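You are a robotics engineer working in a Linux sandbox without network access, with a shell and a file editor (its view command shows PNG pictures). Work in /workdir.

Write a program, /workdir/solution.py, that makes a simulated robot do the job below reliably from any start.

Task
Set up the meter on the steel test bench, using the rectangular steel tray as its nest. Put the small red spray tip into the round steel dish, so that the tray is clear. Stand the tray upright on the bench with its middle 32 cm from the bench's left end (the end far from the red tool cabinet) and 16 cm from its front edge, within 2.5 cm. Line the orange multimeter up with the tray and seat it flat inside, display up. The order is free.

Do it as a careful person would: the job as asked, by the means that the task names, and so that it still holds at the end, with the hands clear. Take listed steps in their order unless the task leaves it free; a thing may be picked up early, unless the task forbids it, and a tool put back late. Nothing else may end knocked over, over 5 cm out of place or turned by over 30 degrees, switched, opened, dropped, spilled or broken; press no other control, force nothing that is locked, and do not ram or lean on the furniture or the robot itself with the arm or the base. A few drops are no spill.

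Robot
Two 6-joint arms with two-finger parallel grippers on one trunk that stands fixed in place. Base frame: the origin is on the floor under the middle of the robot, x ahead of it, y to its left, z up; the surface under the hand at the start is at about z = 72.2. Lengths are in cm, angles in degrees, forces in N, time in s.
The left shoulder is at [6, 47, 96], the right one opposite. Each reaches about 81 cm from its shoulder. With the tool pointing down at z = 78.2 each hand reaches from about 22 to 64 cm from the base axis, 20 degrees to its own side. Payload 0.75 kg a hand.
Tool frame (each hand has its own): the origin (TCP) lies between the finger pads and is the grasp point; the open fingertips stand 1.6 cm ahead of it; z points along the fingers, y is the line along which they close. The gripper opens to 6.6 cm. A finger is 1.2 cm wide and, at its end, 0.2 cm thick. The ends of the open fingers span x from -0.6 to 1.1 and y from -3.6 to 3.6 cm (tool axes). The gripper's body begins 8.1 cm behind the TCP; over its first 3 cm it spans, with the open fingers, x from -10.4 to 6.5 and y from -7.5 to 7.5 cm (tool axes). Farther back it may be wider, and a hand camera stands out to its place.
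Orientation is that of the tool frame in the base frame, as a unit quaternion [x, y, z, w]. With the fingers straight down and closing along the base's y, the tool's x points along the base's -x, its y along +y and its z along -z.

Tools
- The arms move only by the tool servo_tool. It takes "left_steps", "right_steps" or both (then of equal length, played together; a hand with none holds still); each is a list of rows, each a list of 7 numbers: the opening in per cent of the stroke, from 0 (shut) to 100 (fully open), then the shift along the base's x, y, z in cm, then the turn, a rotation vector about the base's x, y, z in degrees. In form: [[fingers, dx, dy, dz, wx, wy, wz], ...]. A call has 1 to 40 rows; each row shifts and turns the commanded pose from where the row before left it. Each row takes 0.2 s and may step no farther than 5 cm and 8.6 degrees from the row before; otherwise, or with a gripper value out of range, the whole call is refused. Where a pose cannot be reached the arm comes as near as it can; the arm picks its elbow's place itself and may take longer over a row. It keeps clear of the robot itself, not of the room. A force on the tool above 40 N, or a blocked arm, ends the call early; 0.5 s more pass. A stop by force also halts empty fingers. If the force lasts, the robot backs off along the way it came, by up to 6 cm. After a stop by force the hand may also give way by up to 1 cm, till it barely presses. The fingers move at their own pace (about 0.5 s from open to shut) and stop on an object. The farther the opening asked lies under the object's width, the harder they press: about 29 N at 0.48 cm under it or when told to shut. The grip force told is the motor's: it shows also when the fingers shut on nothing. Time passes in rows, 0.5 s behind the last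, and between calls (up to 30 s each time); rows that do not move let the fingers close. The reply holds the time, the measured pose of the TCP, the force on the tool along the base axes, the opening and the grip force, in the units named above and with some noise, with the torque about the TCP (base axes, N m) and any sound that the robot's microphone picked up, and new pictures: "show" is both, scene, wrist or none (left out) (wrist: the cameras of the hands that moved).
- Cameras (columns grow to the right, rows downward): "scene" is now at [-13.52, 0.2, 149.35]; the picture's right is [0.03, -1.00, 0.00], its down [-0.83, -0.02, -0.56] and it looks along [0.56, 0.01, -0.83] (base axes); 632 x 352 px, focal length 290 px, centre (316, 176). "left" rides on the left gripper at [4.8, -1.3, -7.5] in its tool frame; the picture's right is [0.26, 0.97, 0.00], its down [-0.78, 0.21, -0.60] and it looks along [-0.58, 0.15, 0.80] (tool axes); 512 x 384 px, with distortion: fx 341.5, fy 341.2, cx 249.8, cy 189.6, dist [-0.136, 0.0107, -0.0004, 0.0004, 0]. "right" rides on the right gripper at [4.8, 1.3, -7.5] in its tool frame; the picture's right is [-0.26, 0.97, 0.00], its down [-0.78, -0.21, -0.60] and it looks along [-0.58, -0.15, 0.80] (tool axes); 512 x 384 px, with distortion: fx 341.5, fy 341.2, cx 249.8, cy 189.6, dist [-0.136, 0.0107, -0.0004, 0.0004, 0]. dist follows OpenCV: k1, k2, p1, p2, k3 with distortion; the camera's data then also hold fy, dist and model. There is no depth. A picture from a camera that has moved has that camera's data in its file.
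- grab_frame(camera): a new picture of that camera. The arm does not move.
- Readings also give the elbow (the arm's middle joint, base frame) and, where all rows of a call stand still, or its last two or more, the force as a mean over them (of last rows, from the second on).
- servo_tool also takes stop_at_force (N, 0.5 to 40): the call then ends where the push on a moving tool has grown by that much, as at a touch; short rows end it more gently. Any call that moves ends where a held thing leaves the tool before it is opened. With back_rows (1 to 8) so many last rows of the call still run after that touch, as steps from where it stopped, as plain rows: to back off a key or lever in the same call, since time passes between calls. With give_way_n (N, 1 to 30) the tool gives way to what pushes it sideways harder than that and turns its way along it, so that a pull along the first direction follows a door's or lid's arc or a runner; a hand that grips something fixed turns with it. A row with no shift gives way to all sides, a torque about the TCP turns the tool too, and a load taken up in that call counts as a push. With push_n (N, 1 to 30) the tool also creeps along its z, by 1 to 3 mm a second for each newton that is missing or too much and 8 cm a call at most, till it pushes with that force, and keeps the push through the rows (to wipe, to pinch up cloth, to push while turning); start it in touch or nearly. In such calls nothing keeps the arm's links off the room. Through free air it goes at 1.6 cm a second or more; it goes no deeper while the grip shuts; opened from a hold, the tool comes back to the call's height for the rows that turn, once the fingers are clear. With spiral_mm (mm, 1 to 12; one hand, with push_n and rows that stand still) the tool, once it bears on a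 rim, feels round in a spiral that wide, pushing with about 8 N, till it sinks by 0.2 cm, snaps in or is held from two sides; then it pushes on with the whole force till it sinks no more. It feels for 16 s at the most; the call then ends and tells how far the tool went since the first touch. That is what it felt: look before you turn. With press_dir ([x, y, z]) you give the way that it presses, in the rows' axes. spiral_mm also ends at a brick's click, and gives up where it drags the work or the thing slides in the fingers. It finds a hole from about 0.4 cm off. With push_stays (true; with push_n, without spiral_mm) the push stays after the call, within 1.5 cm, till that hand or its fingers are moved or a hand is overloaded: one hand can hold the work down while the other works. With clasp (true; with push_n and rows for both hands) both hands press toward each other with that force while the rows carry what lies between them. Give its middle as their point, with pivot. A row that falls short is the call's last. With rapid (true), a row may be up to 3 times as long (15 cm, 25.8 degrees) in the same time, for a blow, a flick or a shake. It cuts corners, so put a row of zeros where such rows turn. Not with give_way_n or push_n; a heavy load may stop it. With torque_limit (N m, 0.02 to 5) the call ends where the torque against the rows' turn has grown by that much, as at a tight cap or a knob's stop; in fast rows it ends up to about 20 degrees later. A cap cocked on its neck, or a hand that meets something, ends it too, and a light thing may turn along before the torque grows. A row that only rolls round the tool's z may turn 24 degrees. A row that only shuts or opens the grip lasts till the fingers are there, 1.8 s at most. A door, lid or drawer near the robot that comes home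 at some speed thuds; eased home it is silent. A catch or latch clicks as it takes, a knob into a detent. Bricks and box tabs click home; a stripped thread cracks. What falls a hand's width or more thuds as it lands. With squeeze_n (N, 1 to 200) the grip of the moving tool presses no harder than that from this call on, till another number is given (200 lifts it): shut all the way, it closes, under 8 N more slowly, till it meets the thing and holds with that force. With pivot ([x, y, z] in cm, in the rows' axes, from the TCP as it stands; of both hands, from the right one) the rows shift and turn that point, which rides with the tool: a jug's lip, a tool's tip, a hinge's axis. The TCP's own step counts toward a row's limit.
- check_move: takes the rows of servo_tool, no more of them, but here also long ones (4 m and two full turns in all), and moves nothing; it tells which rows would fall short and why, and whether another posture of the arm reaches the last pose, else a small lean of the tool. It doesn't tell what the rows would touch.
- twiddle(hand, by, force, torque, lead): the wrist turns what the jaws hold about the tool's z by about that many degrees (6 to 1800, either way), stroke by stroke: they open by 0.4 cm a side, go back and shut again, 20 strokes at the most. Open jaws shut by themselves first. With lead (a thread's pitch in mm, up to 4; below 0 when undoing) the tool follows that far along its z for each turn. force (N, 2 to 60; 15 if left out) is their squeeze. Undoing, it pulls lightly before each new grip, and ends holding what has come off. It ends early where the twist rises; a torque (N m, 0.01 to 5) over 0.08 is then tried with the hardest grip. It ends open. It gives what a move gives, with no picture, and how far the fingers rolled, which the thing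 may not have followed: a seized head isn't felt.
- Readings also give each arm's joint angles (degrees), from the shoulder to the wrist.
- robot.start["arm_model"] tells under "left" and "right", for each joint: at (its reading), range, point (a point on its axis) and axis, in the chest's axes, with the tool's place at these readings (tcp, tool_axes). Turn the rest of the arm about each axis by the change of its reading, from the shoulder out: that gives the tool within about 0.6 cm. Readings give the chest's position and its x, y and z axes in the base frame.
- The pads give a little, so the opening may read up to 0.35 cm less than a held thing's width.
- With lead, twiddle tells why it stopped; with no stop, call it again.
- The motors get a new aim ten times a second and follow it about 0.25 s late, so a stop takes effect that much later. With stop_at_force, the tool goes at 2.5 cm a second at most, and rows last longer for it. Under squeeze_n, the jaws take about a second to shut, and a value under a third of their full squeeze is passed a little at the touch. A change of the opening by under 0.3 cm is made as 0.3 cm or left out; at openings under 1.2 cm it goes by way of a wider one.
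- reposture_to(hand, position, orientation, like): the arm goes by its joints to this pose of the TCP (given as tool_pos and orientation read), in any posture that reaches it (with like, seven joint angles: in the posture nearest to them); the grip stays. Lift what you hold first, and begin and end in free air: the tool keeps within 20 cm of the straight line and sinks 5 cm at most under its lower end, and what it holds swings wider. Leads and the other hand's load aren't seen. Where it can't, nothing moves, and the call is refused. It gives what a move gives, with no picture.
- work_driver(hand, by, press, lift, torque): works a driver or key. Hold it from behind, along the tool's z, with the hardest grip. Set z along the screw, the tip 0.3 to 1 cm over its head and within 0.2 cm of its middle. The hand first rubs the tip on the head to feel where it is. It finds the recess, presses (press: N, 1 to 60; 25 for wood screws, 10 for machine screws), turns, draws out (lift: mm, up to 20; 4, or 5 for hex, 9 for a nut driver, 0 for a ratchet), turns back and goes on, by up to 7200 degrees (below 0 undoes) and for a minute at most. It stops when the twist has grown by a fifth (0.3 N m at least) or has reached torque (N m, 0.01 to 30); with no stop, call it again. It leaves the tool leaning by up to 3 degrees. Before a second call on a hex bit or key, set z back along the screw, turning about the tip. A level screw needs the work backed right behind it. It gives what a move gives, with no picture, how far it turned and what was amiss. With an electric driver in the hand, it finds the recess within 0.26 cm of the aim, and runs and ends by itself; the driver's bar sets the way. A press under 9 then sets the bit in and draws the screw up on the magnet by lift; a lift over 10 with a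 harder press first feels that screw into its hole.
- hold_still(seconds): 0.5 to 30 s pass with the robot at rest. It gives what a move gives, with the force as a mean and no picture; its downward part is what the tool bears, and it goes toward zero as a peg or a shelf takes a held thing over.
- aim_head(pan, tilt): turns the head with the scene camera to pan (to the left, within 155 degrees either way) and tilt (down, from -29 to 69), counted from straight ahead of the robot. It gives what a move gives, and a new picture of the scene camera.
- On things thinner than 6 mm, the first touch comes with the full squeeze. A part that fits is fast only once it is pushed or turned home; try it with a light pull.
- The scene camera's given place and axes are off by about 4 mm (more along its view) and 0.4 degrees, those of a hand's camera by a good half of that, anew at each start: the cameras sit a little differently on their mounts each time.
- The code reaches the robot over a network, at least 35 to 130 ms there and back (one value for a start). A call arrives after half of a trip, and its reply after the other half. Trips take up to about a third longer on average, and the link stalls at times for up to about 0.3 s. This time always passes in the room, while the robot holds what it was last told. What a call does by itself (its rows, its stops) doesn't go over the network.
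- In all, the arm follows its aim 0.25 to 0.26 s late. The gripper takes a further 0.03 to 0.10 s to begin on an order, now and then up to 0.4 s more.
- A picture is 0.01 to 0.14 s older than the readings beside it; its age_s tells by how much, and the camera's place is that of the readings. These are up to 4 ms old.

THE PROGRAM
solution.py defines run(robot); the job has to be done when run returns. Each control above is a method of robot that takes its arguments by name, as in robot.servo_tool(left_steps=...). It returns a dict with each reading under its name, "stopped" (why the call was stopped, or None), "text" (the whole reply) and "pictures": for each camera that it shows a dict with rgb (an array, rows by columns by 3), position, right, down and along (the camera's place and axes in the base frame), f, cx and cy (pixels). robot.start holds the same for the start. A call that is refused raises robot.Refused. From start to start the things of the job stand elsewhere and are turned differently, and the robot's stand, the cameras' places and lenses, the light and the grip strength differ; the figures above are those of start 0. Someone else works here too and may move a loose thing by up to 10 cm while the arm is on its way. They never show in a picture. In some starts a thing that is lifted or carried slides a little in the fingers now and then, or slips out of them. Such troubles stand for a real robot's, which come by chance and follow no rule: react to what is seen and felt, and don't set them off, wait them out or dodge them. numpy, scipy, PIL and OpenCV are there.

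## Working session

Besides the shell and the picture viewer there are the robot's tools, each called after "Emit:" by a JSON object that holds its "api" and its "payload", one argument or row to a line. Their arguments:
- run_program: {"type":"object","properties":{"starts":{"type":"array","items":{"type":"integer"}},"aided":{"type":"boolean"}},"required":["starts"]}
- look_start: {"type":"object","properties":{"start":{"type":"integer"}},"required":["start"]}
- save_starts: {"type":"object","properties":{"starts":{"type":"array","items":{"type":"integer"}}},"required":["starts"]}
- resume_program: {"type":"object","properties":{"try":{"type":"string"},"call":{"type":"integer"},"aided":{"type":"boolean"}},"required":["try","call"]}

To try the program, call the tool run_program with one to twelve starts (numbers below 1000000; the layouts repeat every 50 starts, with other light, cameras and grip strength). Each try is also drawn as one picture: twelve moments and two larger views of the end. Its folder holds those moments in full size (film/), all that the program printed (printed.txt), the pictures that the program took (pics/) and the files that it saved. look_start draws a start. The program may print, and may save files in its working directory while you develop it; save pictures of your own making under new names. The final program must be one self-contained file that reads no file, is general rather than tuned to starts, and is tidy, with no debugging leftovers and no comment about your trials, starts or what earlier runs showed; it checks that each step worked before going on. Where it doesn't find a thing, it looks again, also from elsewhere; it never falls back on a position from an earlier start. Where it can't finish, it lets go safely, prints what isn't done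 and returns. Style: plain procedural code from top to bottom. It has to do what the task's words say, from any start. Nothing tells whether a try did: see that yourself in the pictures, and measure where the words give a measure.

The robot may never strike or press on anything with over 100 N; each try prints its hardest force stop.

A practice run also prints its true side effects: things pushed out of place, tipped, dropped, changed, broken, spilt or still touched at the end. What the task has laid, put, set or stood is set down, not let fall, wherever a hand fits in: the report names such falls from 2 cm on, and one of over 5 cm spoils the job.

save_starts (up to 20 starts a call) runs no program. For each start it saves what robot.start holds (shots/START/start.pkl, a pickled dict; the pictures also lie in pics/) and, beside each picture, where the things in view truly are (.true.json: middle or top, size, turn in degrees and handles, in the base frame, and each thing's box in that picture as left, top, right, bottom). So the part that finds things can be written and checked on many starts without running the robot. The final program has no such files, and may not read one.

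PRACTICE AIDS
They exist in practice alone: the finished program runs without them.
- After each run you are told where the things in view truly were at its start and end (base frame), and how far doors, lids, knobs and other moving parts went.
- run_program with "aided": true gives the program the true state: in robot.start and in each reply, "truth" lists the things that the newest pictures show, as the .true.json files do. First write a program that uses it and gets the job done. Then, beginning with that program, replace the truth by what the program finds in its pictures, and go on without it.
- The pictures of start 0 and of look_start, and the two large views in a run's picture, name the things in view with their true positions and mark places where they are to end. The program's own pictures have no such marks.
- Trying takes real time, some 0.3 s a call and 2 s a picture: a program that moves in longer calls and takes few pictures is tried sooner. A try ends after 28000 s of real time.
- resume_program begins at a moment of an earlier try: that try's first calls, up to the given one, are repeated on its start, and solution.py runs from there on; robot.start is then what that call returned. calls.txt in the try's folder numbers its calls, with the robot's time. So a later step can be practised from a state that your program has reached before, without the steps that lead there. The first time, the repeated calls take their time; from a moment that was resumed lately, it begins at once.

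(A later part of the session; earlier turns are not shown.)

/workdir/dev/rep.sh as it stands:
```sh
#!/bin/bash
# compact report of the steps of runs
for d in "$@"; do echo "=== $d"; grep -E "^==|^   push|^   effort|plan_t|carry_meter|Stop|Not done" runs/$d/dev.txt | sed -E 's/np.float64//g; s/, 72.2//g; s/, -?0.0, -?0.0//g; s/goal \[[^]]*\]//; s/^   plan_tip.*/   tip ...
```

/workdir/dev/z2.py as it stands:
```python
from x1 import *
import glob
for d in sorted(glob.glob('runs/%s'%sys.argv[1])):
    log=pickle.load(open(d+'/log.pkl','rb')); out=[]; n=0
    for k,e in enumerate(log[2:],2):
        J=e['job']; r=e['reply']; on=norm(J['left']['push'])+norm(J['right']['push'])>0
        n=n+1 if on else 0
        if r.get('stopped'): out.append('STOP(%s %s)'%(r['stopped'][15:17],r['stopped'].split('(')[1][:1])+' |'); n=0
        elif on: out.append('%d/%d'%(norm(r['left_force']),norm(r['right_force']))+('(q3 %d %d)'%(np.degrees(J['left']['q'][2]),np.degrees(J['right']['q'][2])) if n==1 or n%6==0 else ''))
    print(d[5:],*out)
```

Emit:
{"api": "run_program", "payload": {
  "starts": [51,58,60,61,64,65,66,69,70,71,73,74],
  "aided": true
}}

```text
start 51: the program ran to its end; ended at 155 s after 56 calls; force stops 0; side effects: none; picture: runs/031_start51/film.png
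truly, at the start (base frame, cm): red spray tip middle [47.0, 20.5, 74.0], turned -90.0 degrees; parts dish top [67.1, 14.0, 73.6], turned -113.0 degrees; steel drip tray middle [47.0, 20.5, 73.9], turned -90.0 degrees; the steel test bench top [52.0, 10.0, 72.2], turned -90.0 degrees; orange multimeter middle [38.0, -13.0, 75.0], turned 77.0 degrees; drip tray top [47.0, 20.5, 72.6], turned -90.0 degrees; steel parts dish middle [67.1, 14.0, 74.3], turned -113.0 degrees
truly, at the end (base frame, cm): red spray tip middle [68.7, 14.2, 75.0], turned -44.0 degrees; parts dish top [67.1, 14.0, 73.6], turned -113.0 degrees; steel drip tray middle [47.5, 5.2, 73.9], turned -91.0 degrees; the steel test bench top [52.0, 10.0, 72.2], turned -90.0 degrees; orange multimeter middle [47.6, 5.3, 75.4], turned 90.0 degrees; brass hose nipple middle [37.0, -41.2, 73.9], turned -50.0 degrees; motor shaft middle [42.8, -64.4, 83.5], turned to 0.0 degrees (shut 0.0, open 360.0); brass hose union middle [51.0, -40.9, 73.7], turned -110.0 degrees
truly, parts that move: motor shaft turns from 0 (shut) to 360 (open) degrees: 0 at the start, 0 to 0 on the way, 0 at the end
TTTT Done.

start 58: the program ran to its end; ended at 143 s after 55 calls; force stops 0; side effects: none; picture: runs/031_start58/film.png
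truly, at the start (base frame, cm): red spray tip middle [34.6, 17.0, 74.0], turned -90.0 degrees; parts dish top [56.4, -7.0, 73.6], turned 85.0 degrees; steel drip tray middle [34.6, 17.0, 73.9], turned -90.0 degrees; the steel test bench top [42.0, 10.0, 72.2], turned -90.0 degrees; orange multimeter middle [29.0, -13.1, 75.0], turned 91.0 degrees; drip tray top [34.6, 17.0, 72.6], turned -90.0 degrees; steel parts dish middle [56.4, -7.0, 74.3], turned 85.0 degrees
truly, at the end (base frame, cm): red spray tip middle [54.3, -7.7, 75.0], turned -129.0 degrees; parts dish top [56.4, -7.0, 73.6], turned 85.0 degrees; steel drip tray middle [36.8, 4.9, 73.9], turned -91.0 degrees; the steel test bench top [42.0, 10.0, 72.2], turned -90.0 degrees; orange multimeter middle [36.8, 4.9, 75.4], turned 89.0 degrees; brass hose nipple middle [27.0, -41.2, 73.9], turned -50.0 degrees; motor shaft middle [32.8, -64.4, 83.5], turned to 0.0 degrees (shut 0.0, open 360.0); brass hose union middle [38.6, -44.4, 73.7], turned -110.0 degrees; black spray gun middle [47.9, -28.7, 73.8], turned -80.0 degrees
truly, parts that move: motor shaft turns from 0 (shut) to 360 (open) degrees: 0 at the start, 0 to 0 on the way, 0 at the end
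TTTT Done.

start 60: the program ran to its end; ended at 155 s after 55 calls; force stops 0; side effects: none; picture: runs/031_start60/film.png
truly, at the start (base frame, cm): red spray tip middle [40.3, 22.0, 74.0], turned -90.0 degrees; parts dish top [60.3, 7.0, 73.6], turned -90.0 degrees; steel drip tray middle [40.3, 22.0, 73.9], turned -90.0 degrees; the steel test bench top [37.0, 15.0, 72.2], turned -90.0 degrees; orange multimeter middle [40.3, -8.0, 75.0], turned -90.0 degrees; drip tray top [40.3, 22.0, 72.6], turned -90.0 degrees; steel parts dish middle [60.3, 7.0, 74.3], turned -90.0 degrees; drive isolator middle [68.6, -11.1, 120.9], turned to 0.0 degrees (shut 0.0, open 90.0); black spray gun middle [53.6, -23.7, 73.8], turned -80.0 degrees; brass hose nipple middle [22.0, -36.2, 73.9], turned -50.0 degrees; black filter housing middle [70.3, -18.3, 76.6], turned -90.0 degrees
truly, at the end (base frame, cm): red spray tip middle [60.3, 7.3, 75.0], turned -24.0 degrees; parts dish top [60.3, 7.0, 73.6], turned -90.0 degrees; steel drip tray middle [32.2, 9.6, 73.9], turned -90.0 degrees; the steel test bench top [37.0, 15.0, 72.2], turned -90.0 degrees; orange multimeter middle [32.2, 9.5, 75.4], turned -90.0 degrees; motor shaft middle [27.8, -59.4, 83.5], turned to 0.0 degrees (shut 0.0, open 360.0); brass hose union middle [44.3, -39.4, 73.7], turned -110.0 degrees
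truly, parts that move: drive isolator turns from 0 (shut) to 90 (open) degrees: 0 at the start, 0 to 0 on the way, 0 at the end; motor shaft turns from 0 (shut) to 360 (open) degrees: 0 at the start, 0 to 0 on the way, 0 at the end; speed dial of the drive turns from 0 (shut) to 240 (open) degrees: 0 at the start, 0 to 0 on the way, 0 at the end
TTTT Done.

start 61: the program ran to its end; ended at 197 s after 71 calls; force stops 0; side effects: none; picture: runs/031_start61/film.png
truly, at the start (base frame, cm): red spray tip middle [40.8, 17.0, 74.0], turned -90.0 degrees; parts dish top [60.8, 2.0, 73.6], turned -90.0 degrees; steel drip tray middle [40.8, 17.0, 73.9], turned -90.0 degrees; the steel test bench top [42.0, 10.0, 72.2], turned -90.0 degrees; orange multimeter middle [29.5, -17.2, 75.0], turned 154.0 degrees; drip tray top [40.8, 17.0, 72.6], turned -90.0 degrees; steel parts dish middle [60.8, 2.0, 74.3], turned -90.0 degrees; drive isolator middle [73.6, -16.1, 120.9], turned to 0.0 degrees (shut 0.0, open 90.0); brass hose nipple middle [27.0, -41.2, 73.9], turned -50.0 degrees; black spray gun middle [54.1, -28.7, 73.8], turned -80.0 degrees
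truly, at the end (base frame, cm): red spray tip middle [59.6, 3.6, 75.0], turned -29.0 degrees; parts dish top [60.8, 2.0, 73.6], turned -90.0 degrees; steel drip tray middle [36.5, 4.9, 73.9], turned -90.0 degrees; the steel test bench top [42.0, 10.0, 72.2], turned -90.0 degrees; orange multimeter middle [36.4, 4.9, 75.4], turned 89.0 degrees; brass hose nipple middle [27.0, -41.2, 73.9], turned -50.0 degrees; motor shaft middle [32.8, -64.4, 83.5], turned to 0.0 degrees (shut 0.0, open 360.0); brass hose union middle [44.8, -44.4, 73.7], turned -110.0 degrees; black spray gun middle [54.1, -28.7, 73.8], turned -80.0 degrees
truly, parts that move: drive isolator turns from 0 (shut) to 90 (open) degrees: 0 at the start, 0 to 0 on the way, 0 at the end; motor shaft turns from 0 (shut) to 360 (open) degrees: 0 at the start, 0 to 0 on the way, 0 at the end
TTTTTT Done.

start 64: the program ran to its end; ended at 204 s after 72 calls; force stops 0; side effects: none; picture: runs/031_start64/film.png
truly, at the start (base frame, cm): red spray tip middle [37.0, 17.8, 74.0], turned -90.0 degrees; parts dish top [57.0, 9.0, 73.6], turned -160.0 degrees; steel drip tray middle [37.0, 17.8, 73.9], turned -90.0 degrees; the steel test bench top [42.0, 15.0, 72.2], turned -90.0 degrees; orange multimeter middle [30.3, -13.5, 75.0], turned -150.0 degrees; drip tray top [37.0, 17.8, 72.6], turned -90.0 degrees; steel parts dish middle [57.0, 9.0, 74.3], turned -160.0 degrees; brass hose nipple middle [27.0, -36.2, 73.9], turned -50.0 degrees; black spray gun middle [50.3, -27.9, 73.8], turned -80.0 degrees; black filter housing middle [67.0, -22.6, 76.6], turned -90.0 degrees; brass hose union middle [41.0, -43.6, 73.7], turned -110.0 degrees; drive isolator middle [73.6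, -11.1, 120.9], turned to 0.0 degrees (shut 0.0, open 90.0)
truly, at the end (base frame, cm): red spray tip middle [55.6, 11.0, 75.0], turned -29.0 degrees; parts dish top [57.0, 9.0, 73.6], turned -160.0 degrees; steel drip tray middle [37.2, 9.6, 73.9], turned -90.0 degrees; the steel test bench top [42.0, 15.0, 72.2], turned -90.0 degrees; orange multimeter middle [37.2, 9.6, 75.4], turned -91.0 degrees; motor shaft middle [32.8, -59.4, 83.5], turned to 0.0 degrees (shut 0.0, open 360.0); brass hose nipple middle [27.0, -36.2, 73.9], turned -50.0 degrees; brass hose union middle [41.0, -43.6, 73.7], turned -110.0 degrees; black spray gun middle [50.3, -27.9, 73.8], turned -80.0 degrees
truly, parts that move: drive isolator turns from 0 (shut) to 90 (open) degrees: 0 at the start, 0 to 0 on the way, 0 at the end; motor shaft turns from 0 (shut) to 360 (open) degrees: 0 at the start, 0 to 0 on the way, 0 at the end
TTTTTT Done.

start 65: the program ran to its end; ended at 169 s after 64 calls; force stops 0; side effects: none; picture: runs/031_start65/film.png
truly, at the start (base frame, cm): red spray tip middle [37.0, 26.3, 74.0], turned -90.0 degrees; parts dish top [58.0, 10.3, 73.6], turned 54.0 degrees; steel drip tray middle [37.0, 26.3, 73.9], turned -90.0 degrees; the steel test bench top [42.0, 15.0, 72.2], turned -90.0 degrees; orange multimeter middle [30.2, -10.9, 75.0], turned 67.0 degrees; drip tray top [37.0, 26.3, 72.6], turned -90.0 degrees; steel parts dish middle [58.0, 10.3, 74.3], turned 54.0 degrees; black spray gun middle [50.3, -19.4, 73.8], turned -80.0 degrees; brass hose nipple middle [27.0, -36.2, 73.9], turned -50.0 degrees; brass hose union middle [41.0, -35.1, 73.7], turned -110.0 degrees
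truly, at the end (base frame, cm): red spray tip middle [57.6, 12.0, 75.0], turned -47.0 degrees; parts dish top [58.0, 10.3, 73.6], turned 54.0 degrees; steel drip tray middle [37.9, 10.0, 73.9], turned -91.0 degrees; the steel test bench top [42.0, 15.0, 72.2], turned -90.0 degrees; orange multimeter middle [37.8, 9.9, 75.4], turned 90.0 degrees; motor shaft middle [32.8, -59.4, 83.5], turned to 0.0 degrees (shut 0.0, open 360.0); brass hose nipple middle [27.0, -36.2, 73.9], turned -50.0 degrees; brass hose union middle [41.0, -35.1, 73.7], turned -110.0 degrees; black spray gun middle [50.3, -19.4, 73.8], turned -80.0 degrees
truly, parts that move: motor shaft turns from 0 (shut) to 360 (open) degrees: 0 at the start, 0 to 0 on the way, 0 at the end
TTTTT Done.

start 66: the program ran to its end; ended at 205 s after 72 calls; force stops 0; side effects: none; picture: runs/031_start66/film.png
truly, at the start (base frame, cm): red spray tip middle [37.0, 17.2, 74.0], turned -90.0 degrees; parts dish top [55.1, -4.9, 73.6], turned 87.0 degrees; steel drip tray middle [37.0, 17.2, 73.9], turned -90.0 degrees; the steel test bench top [42.0, 15.0, 72.2], turned -90.0 degrees; orange multimeter middle [32.2, -8.9, 75.0], turned 12.0 degrees; drip tray top [37.0, 17.2, 72.6], turned -90.0 degrees; steel parts dish middle [55.1, -4.9, 74.3], turned 87.0 degrees; brass hose nipple middle [27.0, -36.2, 73.9], turned -50.0 degrees; black spray gun middle [50.3, -28.5, 73.8], turned -80.0 degrees; brass hose union middle [41.0, -44.2, 73.7], turned -110.0 degrees; black filter housing middle [67.0, -23.1, 76.6], turned -90.0 degrees
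truly, at the end (base frame, cm): red spray tip middle [56.2, -4.3, 75.0], turned -157.0 degrees; parts dish top [55.1, -4.9, 73.6], turned 87.0 degrees; steel drip tray middle [37.6, 10.3, 73.9], turned -90.0 degrees; the steel test bench top [42.0, 15.0, 72.2], turned -90.0 degrees; orange multimeter middle [37.6, 10.4, 75.4], turned 87.0 degrees; motor shaft middle [32.8, -59.4, 83.5], turned to 0.0 degrees (shut 0.0, open 360.0); brass hose nipple middle [27.0, -36.2, 73.9], turned -50.0 degrees; brass hose union middle [41.0, -44.2, 73.7], turned -110.0 degrees; black spray gun middle [50.3, -28.5, 73.8], turned -80.0 degrees
truly, parts that move: motor shaft turns from 0 (shut) to 360 (open) degrees: 0 at the start, 0 to 0 on the way, 0 at the end
TTTTTT Done.

start 69: the program ran to its end; ended at 196 s after 71 calls; force stops 0; side effects: none; picture: runs/031_start69/film.png
truly, at the start (base frame, cm): red spray tip middle [37.0, 20.9, 74.0], turned -90.0 degrees; parts dish top [57.5, 0.8, 73.6], turned 61.0 degrees; steel drip tray middle [37.0, 20.9, 73.9], turned -90.0 degrees; the steel test bench top [42.0, 10.0, 72.2], turned -90.0 degrees; orange multimeter middle [32.7, -17.3, 75.0], turned -164.0 degrees; drip tray top [37.0, 20.9, 72.6], turned -90.0 degrees; steel parts dish middle [57.5, 0.8, 74.3], turned 61.0 degrees
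truly, at the end (base frame, cm): red spray tip middle [58.5, 0.7, 75.0], turned -36.0 degrees; parts dish top [57.5, 0.8, 73.6], turned 61.0 degrees; steel drip tray middle [36.9, 5.3, 73.9], turned -91.0 degrees; the steel test bench top [42.0, 10.0, 72.2], turned -90.0 degrees; orange multimeter middle [36.8, 5.2, 75.4], turned -91.0 degrees; brass hose nipple middle [27.0, -41.2, 73.9], turned -50.0 degrees; motor shaft middle [32.8, -64.4, 83.5], turned to 0.0 degrees (shut 0.0, open 360.0); brass hose union middle [41.0, -40.5, 73.7], turned -110.0 degrees; black spray gun middle [50.3, -24.8, 73.8], turned -80.0 degrees
truly, parts that move: motor shaft turns from 0 (shut) to 360 (open) degrees: 0 at the start, 0 to 0 on the way, 0 at the end; drive isolator turns from 0 (shut) to 90 (open) degrees: 0 at the start, 0 to 0 on the way, 0 at the end
TTTTTT Done.

start 70: the program ran to its end; ended at 117 s after 47 calls; force stops 0; side effects: none; picture: runs/031_start70/film.png
truly, at the start (base frame, cm): red spray tip middle [37.0, 20.0, 74.0], turned -90.0 degrees; parts dish top [56.1, -2.6, 73.6], turned -13.0 degrees; steel drip tray middle [37.0, 20.0, 73.9], turned -90.0 degrees; the steel test bench top [42.0, 10.0, 72.2], turned -90.0 degrees; orange multimeter middle [30.7, -9.9, 75.0], turned -88.0 degrees; drip tray top [37.0, 20.0, 72.6], turned -90.0 degrees; steel parts dish middle [56.1, -2.6, 74.3], turned -13.0 degrees; brass hose nipple middle [27.0, -41.2, 73.9], turned -50.0 degrees
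truly, at the end (base frame, cm): red spray tip middle [56.8, -1.4, 75.0], turned -123.0 degrees; parts dish top [56.1, -2.6, 73.6], turned -13.0 degrees; steel drip tray middle [37.1, 5.2, 73.9], turned -91.0 degrees; the steel test bench top [42.0, 10.0, 72.2], turned -90.0 degrees; orange multimeter middle [36.9, 5.3, 75.4], turned -91.0 degrees; brass hose nipple middle [27.0, -41.2, 73.9], turned -50.0 degrees; motor shaft middle [32.8, -64.4, 83.5], turned to 0.0 degrees (shut 0.0, open 360.0); brass hose union middle [41.0, -41.3, 73.7], turned -110.0 degrees; black spray gun middle [50.3, -25.6, 73.8], turned -80.0 degrees
truly, parts that move: motor shaft turns from 0 (shut) to 360 (open) degrees: 0 at the start, 0 to 0 on the way, 0 at the end
TTT Done.

start 71: the program ran to its end; ended at 168 s after 63 calls; force stops 0; side effects: none; picture: runs/031_start71/film.png
truly, at the start (base frame, cm): red spray tip middle [37.0, 13.1, 74.0], turned -90.0 degrees; parts dish top [56.0, 9.1, 73.6], turned -77.0 degrees; steel drip tray middle [37.0, 13.1, 73.9], turned -90.0 degrees; the steel test bench top [42.0, 10.0, 72.2], turned -90.0 degrees; orange multimeter middle [27.5, -21.0, 75.0], turned 94.0 degrees; drip tray top [37.0, 13.1, 72.6], turned -90.0 degrees; steel parts dish middle [56.0, 9.1, 74.3], turned -77.0 degrees
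truly, at the end (base frame, cm): red spray tip middle [56.3, 8.7, 75.0], turned -73.0 degrees; parts dish top [56.0, 9.1, 73.6], turned -77.0 degrees; steel drip tray middle [37.6, 5.0, 73.9], turned -90.0 degrees; the steel test bench top [42.0, 10.0, 72.2], turned -90.0 degrees; orange multimeter middle [37.5, 5.2, 75.4], turned 91.0 degrees; brass hose nipple middle [27.0, -41.2, 73.9], turned -50.0 degrees; motor shaft middle [32.8, -64.4, 83.5], turned to 0.0 degrees (shut 0.0, open 360.0); brass hose union middle [41.0, -48.3, 73.7], turned -110.0 degrees; black spray gun middle [50.3, -32.6, 73.8], turned -80.0 degrees
truly, parts that move: motor shaft turns from 0 (shut) to 360 (open) degrees: 0 at the start, 0 to 0 on the way, 0 at the end
TTTTT Done.

start 73: the program ran to its end; ended at 190 s after 68 calls; force stops 0; side effects: none; picture: runs/031_start73/film.png
truly, at the start (base frame, cm): red spray tip middle [41.3, 22.0, 74.0], turned -90.0 degrees; parts dish top [56.1, 4.8, 73.6], turned -170.0 degrees; steel drip tray middle [41.3, 22.0, 73.9], turned -90.0 degrees; the steel test bench top [42.0, 15.0, 72.2], turned -90.0 degrees; orange multimeter middle [32.2, -11.9, 75.0], turned -128.0 degrees; drip tray top [41.3, 22.0, 72.6], turned -90.0 degrees; steel parts dish middle [56.1, 4.8, 74.3], turned -170.0 degrees; brass hose nipple middle [27.0, -36.2, 73.9], turned -50.0 degrees; black spray gun middle [54.6, -23.7, 73.8], turned -80.0 degrees; brass hose union middle [45.3, -39.4, 73.7], turned -110.0 degrees
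truly, at the end (base frame, cm): red spray tip middle [57.0, 4.4, 75.0], turned -50.0 degrees; parts dish top [56.1, 4.8, 73.6], turned -170.0 degrees; steel drip tray middle [37.5, 9.8, 73.9], turned -90.0 degrees; the steel test bench top [42.0, 15.0, 72.2], turned -90.0 degrees; orange multimeter middle [37.4, 9.7, 75.4], turned -90.0 degrees; motor shaft middle [32.8, -59.4, 83.5], turned to 0.0 degrees (shut 0.0, open 360.0); brass hose nipple middle [27.0, -36.2, 73.9], turned -50.0 degrees; brass hose union middle [45.3, -39.4, 73.7], turned -110.0 degrees
truly, parts that move: motor shaft turns from 0 (shut) to 360 (open) degrees: 0 at the start, 0 to 0 on the way, 0 at the end
FTTTTT Done.

start 74: the program ran to its end; ended at 504 s after 203 calls; force stops 0; side effects: none; picture: runs/031_start74/film.png
truly, at the start (base frame, cm): red spray tip middle [42.0, 13.5, 74.0], turned -90.0 degrees; parts dish top [62.1, 3.9, 73.6], turned 77.0 degrees; steel drip tray middle [42.0, 13.5, 73.9], turned -90.0 degrees; the steel test bench top [47.0, 10.0, 72.2], turned -90.0 degrees; orange multimeter middle [37.9, -9.9, 75.0], turned 88.0 degrees; drip tray top [42.0, 13.5, 72.6], turned -90.0 degrees; steel parts dish middle [62.1, 3.9, 74.3], turned 77.0 degrees; brass hose nipple middle [32.0, -41.2, 73.9], turned -50.0 degrees
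truly, at the end (base frame, cm): red spray tip middle [62.0, 5.5, 75.0], turned -48.0 degrees; parts dish top [62.1, 3.9, 73.6], turned 77.0 degrees; steel drip tray middle [42.1, 4.5, 73.9], turned -90.0 degrees; the steel test bench top [47.0, 10.0, 72.2], turned -90.0 degrees; orange multimeter middle [42.3, 4.4, 75.4], turned 90.0 degrees; brass hose nipple middle [32.0, -41.2, 73.9], turned -50.0 degrees; motor shaft middle [37.8, -64.4, 83.5], turned to 0.0 degrees (shut 0.0, open 360.0); brass hose union middle [46.0, -47.8, 73.7], turned -110.0 degrees
truly, parts that move: motor shaft turns from 0 (shut) to 360 (open) degrees: 0 at the start, 0 to 0 on the way, 0 at the end
TTTTFTFTFTFTT Done.
```

```bash
cd /workdir; bash dev/rep.sh 031_start74 031_start73 | cut -c1-230; python3 dev/z2.py '031*'; cat /tmp/p9a.txt | cut -c1-300
```

```text
=== 031_start74

4.6 [] meter [37.7, -10.2, 87.8] tray [41.7, 13.0, 90.9] tip [41.7, 13.2] tray(42.0 13.5 73.9 -90 0) meter(37.9 -9.9 75.0 88 0) effort 1.30 0.21 push right [270. 0. 4.5] == done True
35.6 [] meter [33.3, -10.0, 87.8] tray [41.7, 13.0, 90.9] tip [41.7, 13.2] tray(42.0 13.5 73.9 -90 0) meter(33.5 -9.6 75.0 89 0) effort 0.73 0.21 push right [270. 1.8 1.5] == done True
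64.8 [] meter [32.1, -9.9, 90.1] tray [41.7, 13.0, 90.9] tip [41.7, 13.2] tray(42.0 13.5 73.9 -90 0) meter(32.4 -9.5 75.0 91 0) effort 0.41 0.21 tray left (0, 0, -90, 0) 7.685773433752662e-05 == done True
100.6 [] meter [32.1, -9.9, 90.1] tray [41.6, 4.1, 90.1] tip [41.8, 4.3] tray(42.0 4.6 73.9 -90 0) meter(32.4 -9.5 75.0 91 0) effort 0.41 0.21 tip == done True
130.2 [] meter [32.1, -9.9, 90.1] tray [41.6, 4.1, 90.1] tip [62.8, 5.2] tray(42.0 4.6 73.9 -90 0) meter(32.4 -9.5 75.0 91 0) effort 0.41 0.21 carry_meter [0.5] == done False
183.8 [] meter [32.1, -9.8, 89.7] tray [44.3, 15.8, 98.4] tip [62.8, 5.1] tray(44.6 16.2 73.9 -83 0) meter(32.4 -9.5 75.0 90 0) effort 0.40 0.21 tray left (0, 0, -90, 0) 7.685773433752662e-05 == done True
209.5 [] meter [32.1, -9.8, 89.7] tray [41.4, 3.9, 87.6] tip [62.8, 5.2] tray(41.9 4.5 73.9 -90 0) meter(32.4 -9.5 75.0 90 0) effort 0.40 0.21 carry_meter [0.44] == done False
263.3 [] meter [32.0, -10.1, 89.6] tray [44.1, 15.3, 90.2] tip [62.8, 5.2] tray(44.4 15.7 73.9 -90 0) meter(32.3 -9.8 75.0 90 0) effort 0.41 0.21 tray left (0, 0, -90, 0) 7.685773433752662e-05 == done True
288.6 [] meter [32.0, -10.1, 89.6] tray [41.6, 4.0, 90.0] tip [62.8, 5.2] tray(42.1 4.5 73.9 -90 0) meter(32.3 -9.8 75.0 90 0) effort 0.41 0.21 carry_meter [0.44] == done False
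342.1 [] meter [32.0, -10.1, 92.7] tray [43.8, 15.5, 95.9] tip [62.8, 5.2] tray(44.2 16.0 73.9 -84 0) meter(32.2 -9.7 75.0 93 0) effort 0.31 0.21 tray left (0, 0, -90, 0) 7.685773433752662e-05 == done True
366.0 [] meter [32.0, -10.1, 92.7] tray [41.7, 4.0, 89.3] tip [62.8, 5.2] tray(42.1 4.7 73.9 -90 0) meter(32.2 -9.7 75.0 93 0) effort 0.31 0.21 carry_meter [0.38] == done False
419.2 [] meter [31.6, -10.3, 93.4] tray [43.9, 15.4, 94.9] tip [62.8, 5.2] tray(44.3 16.0 73.9 -86 0) meter(31.9 -10.0 75.0 94 0) effort 0.27 0.21 tray left (0, 0, -90, 0) 7.685773433752662e-05 == done True
445.2 [] meter [31.6, -10.3, 93.4] tray [41.7, 4.0, 89.6] tip [62.8, 5.2] tray(42.1 4.5 73.9 -90 0) meter(31.9 -10.0 75.0 94 0) effort 0.27 0.21 carry_meter [0.29] == done True
504.2 [] meter [42.3, 4.2, 72.8, 90.7, 1.8, -3.0] tray [41.9, 4.1, 89.5] tip [62.8, 5.2] tray(42.1 4.5 73.9 -90 0) meter(42.3 4.4 75.4 90 0)

=== 031_start73

4.1 [] meter [32.6, -12.3, 231.8] tray [41.8, 21.4, 89.8] tip [41.7, 21.5] tray(41.3 22.0 73.9 -90 0) meter(32.2 -11.9 75.0 -128 0) effort 3.22 0.20 push left [180. 5.1 3. ] == done False
21.6 [] meter [37.7, -18.5, 231.8] tray [41.8, 21.4, 89.8] tip [41.7, 21.4] tray(41.3 22.0 73.9 -90 0) meter(37.3 -18.0 75.0 -128 0) effort 8.73 0.20 push right [90. 1.8 10. ] == done True
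51.9 [] meter [29.1, -12.9, -114.9] tray [41.8, 21.4, 89.8] tip [41.7, 21.4] tray(41.3 22.0 73.9 -90 0) meter(28.7 -12.5 75.0 -115 0) effort 1.57 0.20 push right [0. 5.1 4.5] == done True
75.9 [] meter [30.2, -8.4, 266.4] tray [41.8, 21.4, 89.8] tip [41.7, 21.4] tray(41.3 22.0 73.9 -90 0) meter(29.8 -8.0 75.0 -93 0) effort 0.24 0.20 tray left (0, 0, -90, 0) 0.0 == done True
101.5 [] meter [30.2, -8.4, -93.6] tray [37.8, 9.2, 90.9] tip [37.8, 9.1] tray(37.5 9.8 73.9 -90 0) meter(29.8 -8.0 75.0 -93 0) effort 0.24 0.20 tip == done True
134.8 [] meter [30.2, -8.4, -93.6] tray [37.8, 9.3, 89.8] tip [58.3, 4.1] tray(37.5 9.8 73.9 -90 0) meter(29.8 -8.0 75.0 -93 0) effort 0.24 0.20 carry_meter [0.23] == done True
190.1 [] meter [37.9, 9.3, 72.3, -90.2, -0.2, -0.4] tray [37.9, 9.4, 89.8] tip [58.3, 4.1] tray(37.5 9.8 73.9 -90 0) meter(37.4 9.7 75.4 -90 0)

031_start51 17/16(q3 88 116) 21/14 13/22 15/29 18/30 21/29(q3 94 85) 16/33 18/28 27/31 19/26
031_start58 8/19(q3 96 134) 10/21 15/20 17/27 17/29 16/31(q3 112 106) 16/30 24/27 26/10
031_start60 14/10(q3 100 127) 18/15 18/17 17/27 17/29 18/32(q3 122 103) 19/30 25/28 17/13
031_start61 16/14(q3 94 132) 21/15 21/20 20/27 20/27 20/29(q3 111 107) 20/30 28/26 21/13
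031_start64 20/18(q3 97 132) 13/21 18/17 18/28 18/28 17/29(q3 112 105) 19/30 18/31 25/30 20/17
031_start65 18/15(q3 96 130) 18/20 15/17 17/28 16/28 19/29(q3 112 104) 16/28 17/31 23/25 9/14
031_start66 10/13(q3 98 127) 12/17 17/19 16/27 16/27 16/29(q3 114 104) 16/28 17/30 22/26 16/16
031_start69 20/12(q3 93 132) 18/15 16/19 16/26 17/26 18/28(q3 110 106) 17/30 25/26 25/22
031_start70 17/16(q3 94 130) 12/15 14/21 16/27 17/26 15/29(q3 109 107) 17/31 26/14 20/27
031_start71 16/14(q3 96 130) 12/18 14/21 17/26 17/26 17/29(q3 109 104) 16/29 17/26 18/22
031_start73 22/14(q3 100 129) 15/15 15/21 15/28 17/27 17/28(q3 113 105) 16/28 18/32 15/27 15/11
031_start74 22/12(q3 96 127) 19/14 17/19 18/27 18/29 17/30(q3 104 99) 18/33 22/14 23/20 29/19 31/19 32/20(q3 96 128) 29/27 23/20 17/15(q3 95 126) 20/14 17/19 17/26 19/27 17/29(q3 103 99) 19/30 21/21 29/21 31/18 31/19 32/20(q3 94 128) 11/24 20/17 26/15(q3 95 128) 26/14 17/18 19/26 18/28 15/28(q3 104 99) 19/31 17/30 28/20 29/19 29/18 31/18(q3 95 128) 11/16 20/17 27/14(q3 95 127) 26/13 18/21 18/27 18/29 18/30(q3 103 100) 17/30 20/23 28/20 29/18 31/17 29/17(q3 95 129) 9/23 19/15 26/13(q3 93 126) 22/16 17/18 18/27 19/29 18/31(q3 101 97) 16/32 25/29 19/30 18/27
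1 tgt(32.2 -8.0 90) 0.45 | (45.2 -9.4 81) r[270,0,6] c0.8>(38.9 -8.0 78) None e1.59
5 tgt(29.9 -10.9 91) 0.55 | (34.6 -26.8 30) r[90,1.8,10] c0.4>(28.4 -19.2 50) r[0,5.1,8] c0.4>(31.2 -12.0 92) None e0.75
9 tgt(30.0 -8.5 90) 0.20 | (33.7 -22.0 170) r[270,-1.8,10] c0.4>(36.7 -12.4 153) r[0,-5.1,4.5] c0.4>(33.0 -9.5 130) l[180,-5.1,1.5] c0.4>(33.8 -10.6 122) r[0,-1.7,6] c0.4>(31.1 -5.3 111) l[180,-5.1,4.5] c0.4>(31.8 -9.5 89) e0.37
10 tgt(29.8 -8.8 90) 0.16 | (46.6 -14.7 72) r[90,-2.7,6] c0.7>(41.5 -12.4 59) r[90,2.7,8] c0.5>(33.7 -9.0 78) r[90,2.7,4.5] c0.5>(28.5 -8.5 91) None e0.44
18 tgt(32.2 -8.5 90) 0.27 | (41.3 -12.5 109) r[0,-1.7,3] c0.4>(40.5 -9.5 103) r[90,-2.7,6] c0.6>(34.6 -10.1 87) None e0.63
28 tgt(29.5 -10.0 90) 0.21 | (37.9 -17.9 9) r[180,5.1,6] c0.5>(32.5 -20.3 38) r[0,3.4,10] c0.4>(38.9 -11.9 69) r[90,2.7,6] c0.5>(32.6 -10.4 86) None e0.63
0 tgt(29.5 -9.2 90) 0.16 | (26.5 -4.7 174) l[90,2.7,8] c0.7>(26.6 -13.5 11) r[270,-0.9,8] c0.5>(25.5 -5.6 4) r[90,2.7,8] c0.9>(27.3 -14.8 22) r[180,5.1,10] c0.5>(34.3 -7.5 75) r[270,0,4.5] c0.4>(30.2 -6.7 77) e0.33
1 tgt(32.2 -8.0 90) 0.45 | (41.6 -15.3 78) r[270,-0.9,3] c0.5>(38.4 -14.4 75) r[180,3.4,4.5] c0.4>(38.9 -10.3 91) None e1.36
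9 tgt(30.0 -8.5 90) 0.20 | (33.9 -19.0 161) r[270,-1.8,8] c0.4>(37.4 -11.4 148) r[0,-5.1,10] c0.4>(31.8 -3.1 97) l[180,-1.7,4.5] c0.4>(32.0 -7.8 88) None e0.62
12 tgt(29.2 -11.2 90) 0.43 | (36.0 -20.1 20) r[0,5.1,8] c0.4>(42.5 -14.9 60) r[90,2.7,6] c0.5>(36.8 -12.5 76) r[90,1.8,8] c0.5>(28.0 -10.9 87) None e0.82
18 tgt(32.2 -8.5 90) 0.27 | (38.6 -21.4 50) r[0,3.4,8] c0.4>(42.2 -14.5 75) r[90,1.8,8] c0.5>(32.9 -12.5 86) None e0.93
28 tgt(29.5 -10.0 90) 0.21 | (39.9 -21.7 33) r[90,2.7,10] c0.4>(32.8 -15.1 61) r[0,5.1,6] c0.4>(34.2 -9.7 92) r[90,-1.8,1.5] c0.5>(32.0 -9.7 89) None e0.49
[1, 99, 3, 2, 1, 99, 2, 2, 2, 5, 99, 2, 3, 1, 2, 99, 3, 1, 1, 3, 99, 5, 99, 3, 2, 2, 3, 2, 4, 1, 99, 2, 3, 99, 2, 4, 99, 2, 2, 3, 3, 99]
```

```bash
cd /workdir; awk '/carry_meter/{n++} n==1' runs/031_start74/dev.txt | sed -E 's/tip\([^)]*\)//' | tr -s ' ' | cut -c1-200 | head -60
```

```text
 carry_meter [0.5] {'left': np.float64(-84.8848121480034), 'right': np.float64(85.1151878519966)}
 #46 l [ 0.07 -0.05 -0.05] [ 3. 59. -27.] F17 r [0.04 0.11 0.05] [ 9. 55. -64.] F12
 observe left meter [-0.02 -0.22 -0.31 0.86 -0.11 0.21] view 0.99 found 1.00 chi 2.8 [0.19 0.13 0.25 0.61 0.6 0.74]
 observe right meter [ 0.31 0.2 -0.13 -0.17 0.48 0.11] view 0.98 found 0.90 chi 1.3 [0.23 0.14 0.27 0.67 0.75 0.88]
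 #47 l [ 0.14 0.31 -0.19] [ 96. 23. -28.] F5 r [-0.05 -0.12 -0.32] [ 95. 42. -53.] F6
 observe left meter [ 0.01 0.11 -0.11 0.3 0.1 0.01] view 0.54 found 1.00 chi 0.2 [0.1 0.07 0.23 0.57 0.72 0.91]
 observe right meter [ 0.08 0.18 0.12 0.11 0.63 -0.02] view 0.54 found 0.77 chi 0.5 [0.12 0.11 0.3 0.74 1.13 1.21]
 #48 l [ 0.1 0.21 -0.18] [106. 23. -39.] F15 r [-0.1 -0.19 -0.14] [106. 44. -64.] F12
 observe left meter [-0.02 0.02 0.01 0.21 -0.04 -0.17] view 0.51 found 1.00 chi 0.2 [0.03 0.07 0.15 0.52 0.55 0.64]
 observe right meter [-0.01 -0. 0.04 -0.05 -0.09 0. ] view 0.53 found 0.83 chi 0.1 [0.04 0.1 0.21 0.73 0.84 0.97]
 #49 l [ 0.01 0.15 -0.23] [107. 23. -39.] F16 r [-0.06 0.13 0.03] [109. 43. -67.] F13
 #50 l [ 0.01 0.13 -0.08] [105. 22. -38.] F16 r [-0.06 0.08 -0.04] [109. 43. -67.] F13
 #51 r [-0.27 0.37 0.08] [110. 42. -66.] F20
 hold [ 0.3 0. 3.13 -177.14 0. 0. ] width 9.99 [32.2 -9.88 72.2 90.3 0. 0. ] tray(42.0 4.6 73.9 -90 0) meter(32.6 -9.5 75.0 92 0)
 #54 l [-0.06 0.16 -0.36] [ 94. 21. -26.] F17 r [-0.06 0.16 0.26] [101. 40. -55.] F19
 carry [ 0.09 -0.18 0.05 -0.13 0. 0. ] width 9.99 tray(42.0 4.6 73.9 -90 0) meter(32.7 -9.6 79.0 92 11)
 see_meter [32. -9.62 76.21 92.42 5.75 8.76] 0.5307692307692308 1.0 [0.09 0.11 0.1 0.49 0.41 0.48]
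 see_meter [31.97 -9.65 76.27 92.38 6.04 9.1 ] 0.5230769230769231 0.9558823529411765 [0.11 0.12 0.11 0.44 0.58 0.61]
 hold [ 0.12 -0.12 3.49 -179.32 0. 0. ] width 9.99 [31.98 -9.62 76.24 92.35 5.92 8.91] tray(42.0 4.6 73.9 -90 0) meter(32.7 -9.6 79.0 92 11)
 #55 l [-0.26 -0.12 0.21] [ 93. 25. -29.] F18 r [ 0.05 -0.12 -0.12] [ 96. 38. -48.] F27
 carry [ 0.14 0.13 -0.05 -1.62 0. 0. ] width 10.01 tray(42.2 5.5 73.9 -90 0) meter(35.1 -6.0 79.0 90 10)
 #56 l [-0.07 -0.21 0.29] [ 91. 29. -31.] F18 r [ 0.12 -0.22 -0.37] [ 92. 36. -39.] F29
 carry [ 0.01 0.24 0.04 -1.03 0. 0. ] width 10.02 tray(43.2 9.0 73.9 -90 0) meter(37.3 -2.3 79.1 90 10)
 #57 l [-0.07 -0.17 -0.05] [ 87. 33. -32.] F17 r [ 0.17 -0.18 -0.11] [ 85. 36. -30.] F30
 carry [-0. 0.19 0.08 -1.34 0. 0. ] width 10.00 tray(44.1 12.6 73.9 -89 0) meter(39.6 1.2 79.2 89 11)
 #58 l [-0.13 -0.19 0.05] [ 84. 37. -33.] F18 r [-0.16 -0.16 -0.36] [ 77. 35. -18.] F33
 carry [0.19 0.19 0.15 0.34 0. 0. ] width 10.02 tray(44.6 16.0 73.9 -83 0) meter(42.0 4.7 79.3 90 11)
 see_meter [41.52 4.84 76.83 91.25 2.78 7.98] 0.5076923076923077 0.7424242424242424 [0.14 0.14 0.15 0.65 0.66 0.77]
 see_meter [41.35 3.82 77. 88.44 -2.17 8.6 ] 0.5461538461538461 0.676056338028169 [0.12 0.13 0.14 0.52 0.61 0.73]
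 hold [ 0.09 -0.03 3.37 -179.1 0. 0. ] width 10.02 [41.49 4.37 76.8 89.72 0.32 8.22] tray(44.6 16.0 73.9 -83 0) meter(42.0 4.7 79.3 90 11)
 observe left tray [-0.04 -0.99 0.11 1.39 -0.47 0.19] view 0.16 found 0.32 chi 16.9 [1.94 0.56 1.24 1.22 3.65 4.1 ]
 observe right tray [-0. -0.07 -0.01 0.03 -0.04 -0. ] view 0.08 found 0.08 chi 0.1 [2.16 0.64 1.35 6.51 3.85 4.3 ]
 #59 l [-0.08 0. 0.18] [ 85. 36. -34.] F22 r [-0.2 -0.03 -0.25] [ 77. 35. -18.] F14
 carry [0.16 0.04 0.03 0.59 0. 0. ] width 9.99 tray(44.6 16.2 73.9 -83 0) meter(41.8 4.8 79.1 91 10)
 #60 l [ 0.07 0.21 -0.36] [ 89. 33. -33.] F23 r [-0.35 0.23 0.27] [ 85. 36. -29.] F20
 carry [ 0.13 -0.23 0.04 2.08 0. 0. ] width 9.99 tray(44.6 16.2 73.9 -83 0) meter(39.5 1.1 79.1 93 13)
 #61 l [-0.23 0.16 -0.42] [ 92. 29. -32.] F29 r [-0.28 0.2 0.12] [ 91. 37. -39.] F19
 carry [ 0.28 -0.19 0.14 -0.08 0. 0. ] width 10.01 tray(44.6 16.2 73.9 -83 0) meter(37.3 -2.5 79.2 90 13)
 #62 l [-0.24 0.14 -0.22] [ 94. 25. -29.] F31 r [-0.16 0.18 0.03] [ 96. 38. -47.] F19
 carry [ 0.21 -0.17 0.09 -0.62 0. 0. ] width 10.02 tray(44.6 16.2 73.9 -83 0) meter(34.9 -6.1 79.2 90 13)
 #63 l [ 0.03 0.1 -0.1 ] [ 93. 21. -25.] F32 r [-0.24 0.15 0.08] [101. 41. -55.] F20
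 carry [ 0.13 -0.12 0. 1.45 0. 0. ] width 10.05 tray(44.6 16.2 73.9 -83 0) meter(32.4 -9.6 79.1 92 13)
 #64 l [ 0.09 0.14 -0.06] [100. 21. -32.] F29 r [-0.01 0.12 -0.06] [105. 42. -60.] F27
 carry [-0.02 -0.13 0.06 0.34 0. 0. ] width 10.02 tray(44.6 16.2 73.9 -83 0) meter(32.3 -9.6 76.9 90 13)
 #65 l [ 0.09 -0.02 0.34] [105. 22. -37.] F23 r [ 0.09 -0.05 -0.12] [109. 42. -65.] F20
 carry [-0.08 0.05 -0.11 -0.01 0. 0. ] width 10.02 tray(44.6 16.2 73.9 -83 0) meter(32.3 -9.5 75.0 91 0)
 #66 l [-0.06 0.11 0.28] [105. 23. -38.] F18 r [-0.04 0.06 0.1 ] [107. 43. -65.] F15
 #67 l [-0.05 0.1 0.19] [ 92. 23. -25.] F18 r [-0.05 0.05 0.01] [ 93. 43. -50.] F15
== done False
 #68 l [0.16 0.02 0.43] [-2. 86. 7.] F9 r [0.09 0.06 0.2 ] [-1. 93. 16.] F8
 meter [32.08 -9.81 72.2 89.68 -0. 0. ] 1.0 1.0
 tip [63. 5.] 5.1910205
 vessels dish [62.38 3.94] 0.76 tray [44.33 15.78 98.43] 0.72; dish [62.16 3.88] 0.85 tray [44.27 15.77 98.38] 0.73;
== t 183.8 [] goal [41.8, 4.2, 72.2, 90.0, 0.0, 0.0] meter [32.1, -9.8, 72.2, 89.7, -0.0, 0.0] tray [44.3, 15.8, 72.2, 98.4, -0.0, -0.0] dish [62.2, 3.9, 72.2, 35.2, -0.0, 0.0] tip [62.8, 5.1] tray(44
 effort 0.40 0.21 [30.75 -9.75 72.2 90. 0. 0. ]
 plan_tray left (0, 0, -90, 0) 7.685773433752662e-05
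 #70 l [-0.1 -0.02 0.23] [-2. 63. 4.] F13
 observe left tray [ 0.11 0.15 0.2 -1.28 -0.29 0.11] view 0.77 found 1.00 chi 1.7 [0.12 0.19 0.25 0.29 0.71 0.55]
 #71 l [-0.2 0.15 0.22] [-2. 50. 41.] F7
 observe left tray [ 0.16 -0.03 -0. -0.01 0.22 0.08] view 0.29 found 1.00 chi 0.3 [1.07 0.29 0.97 0.56 1.38 3.52]
```

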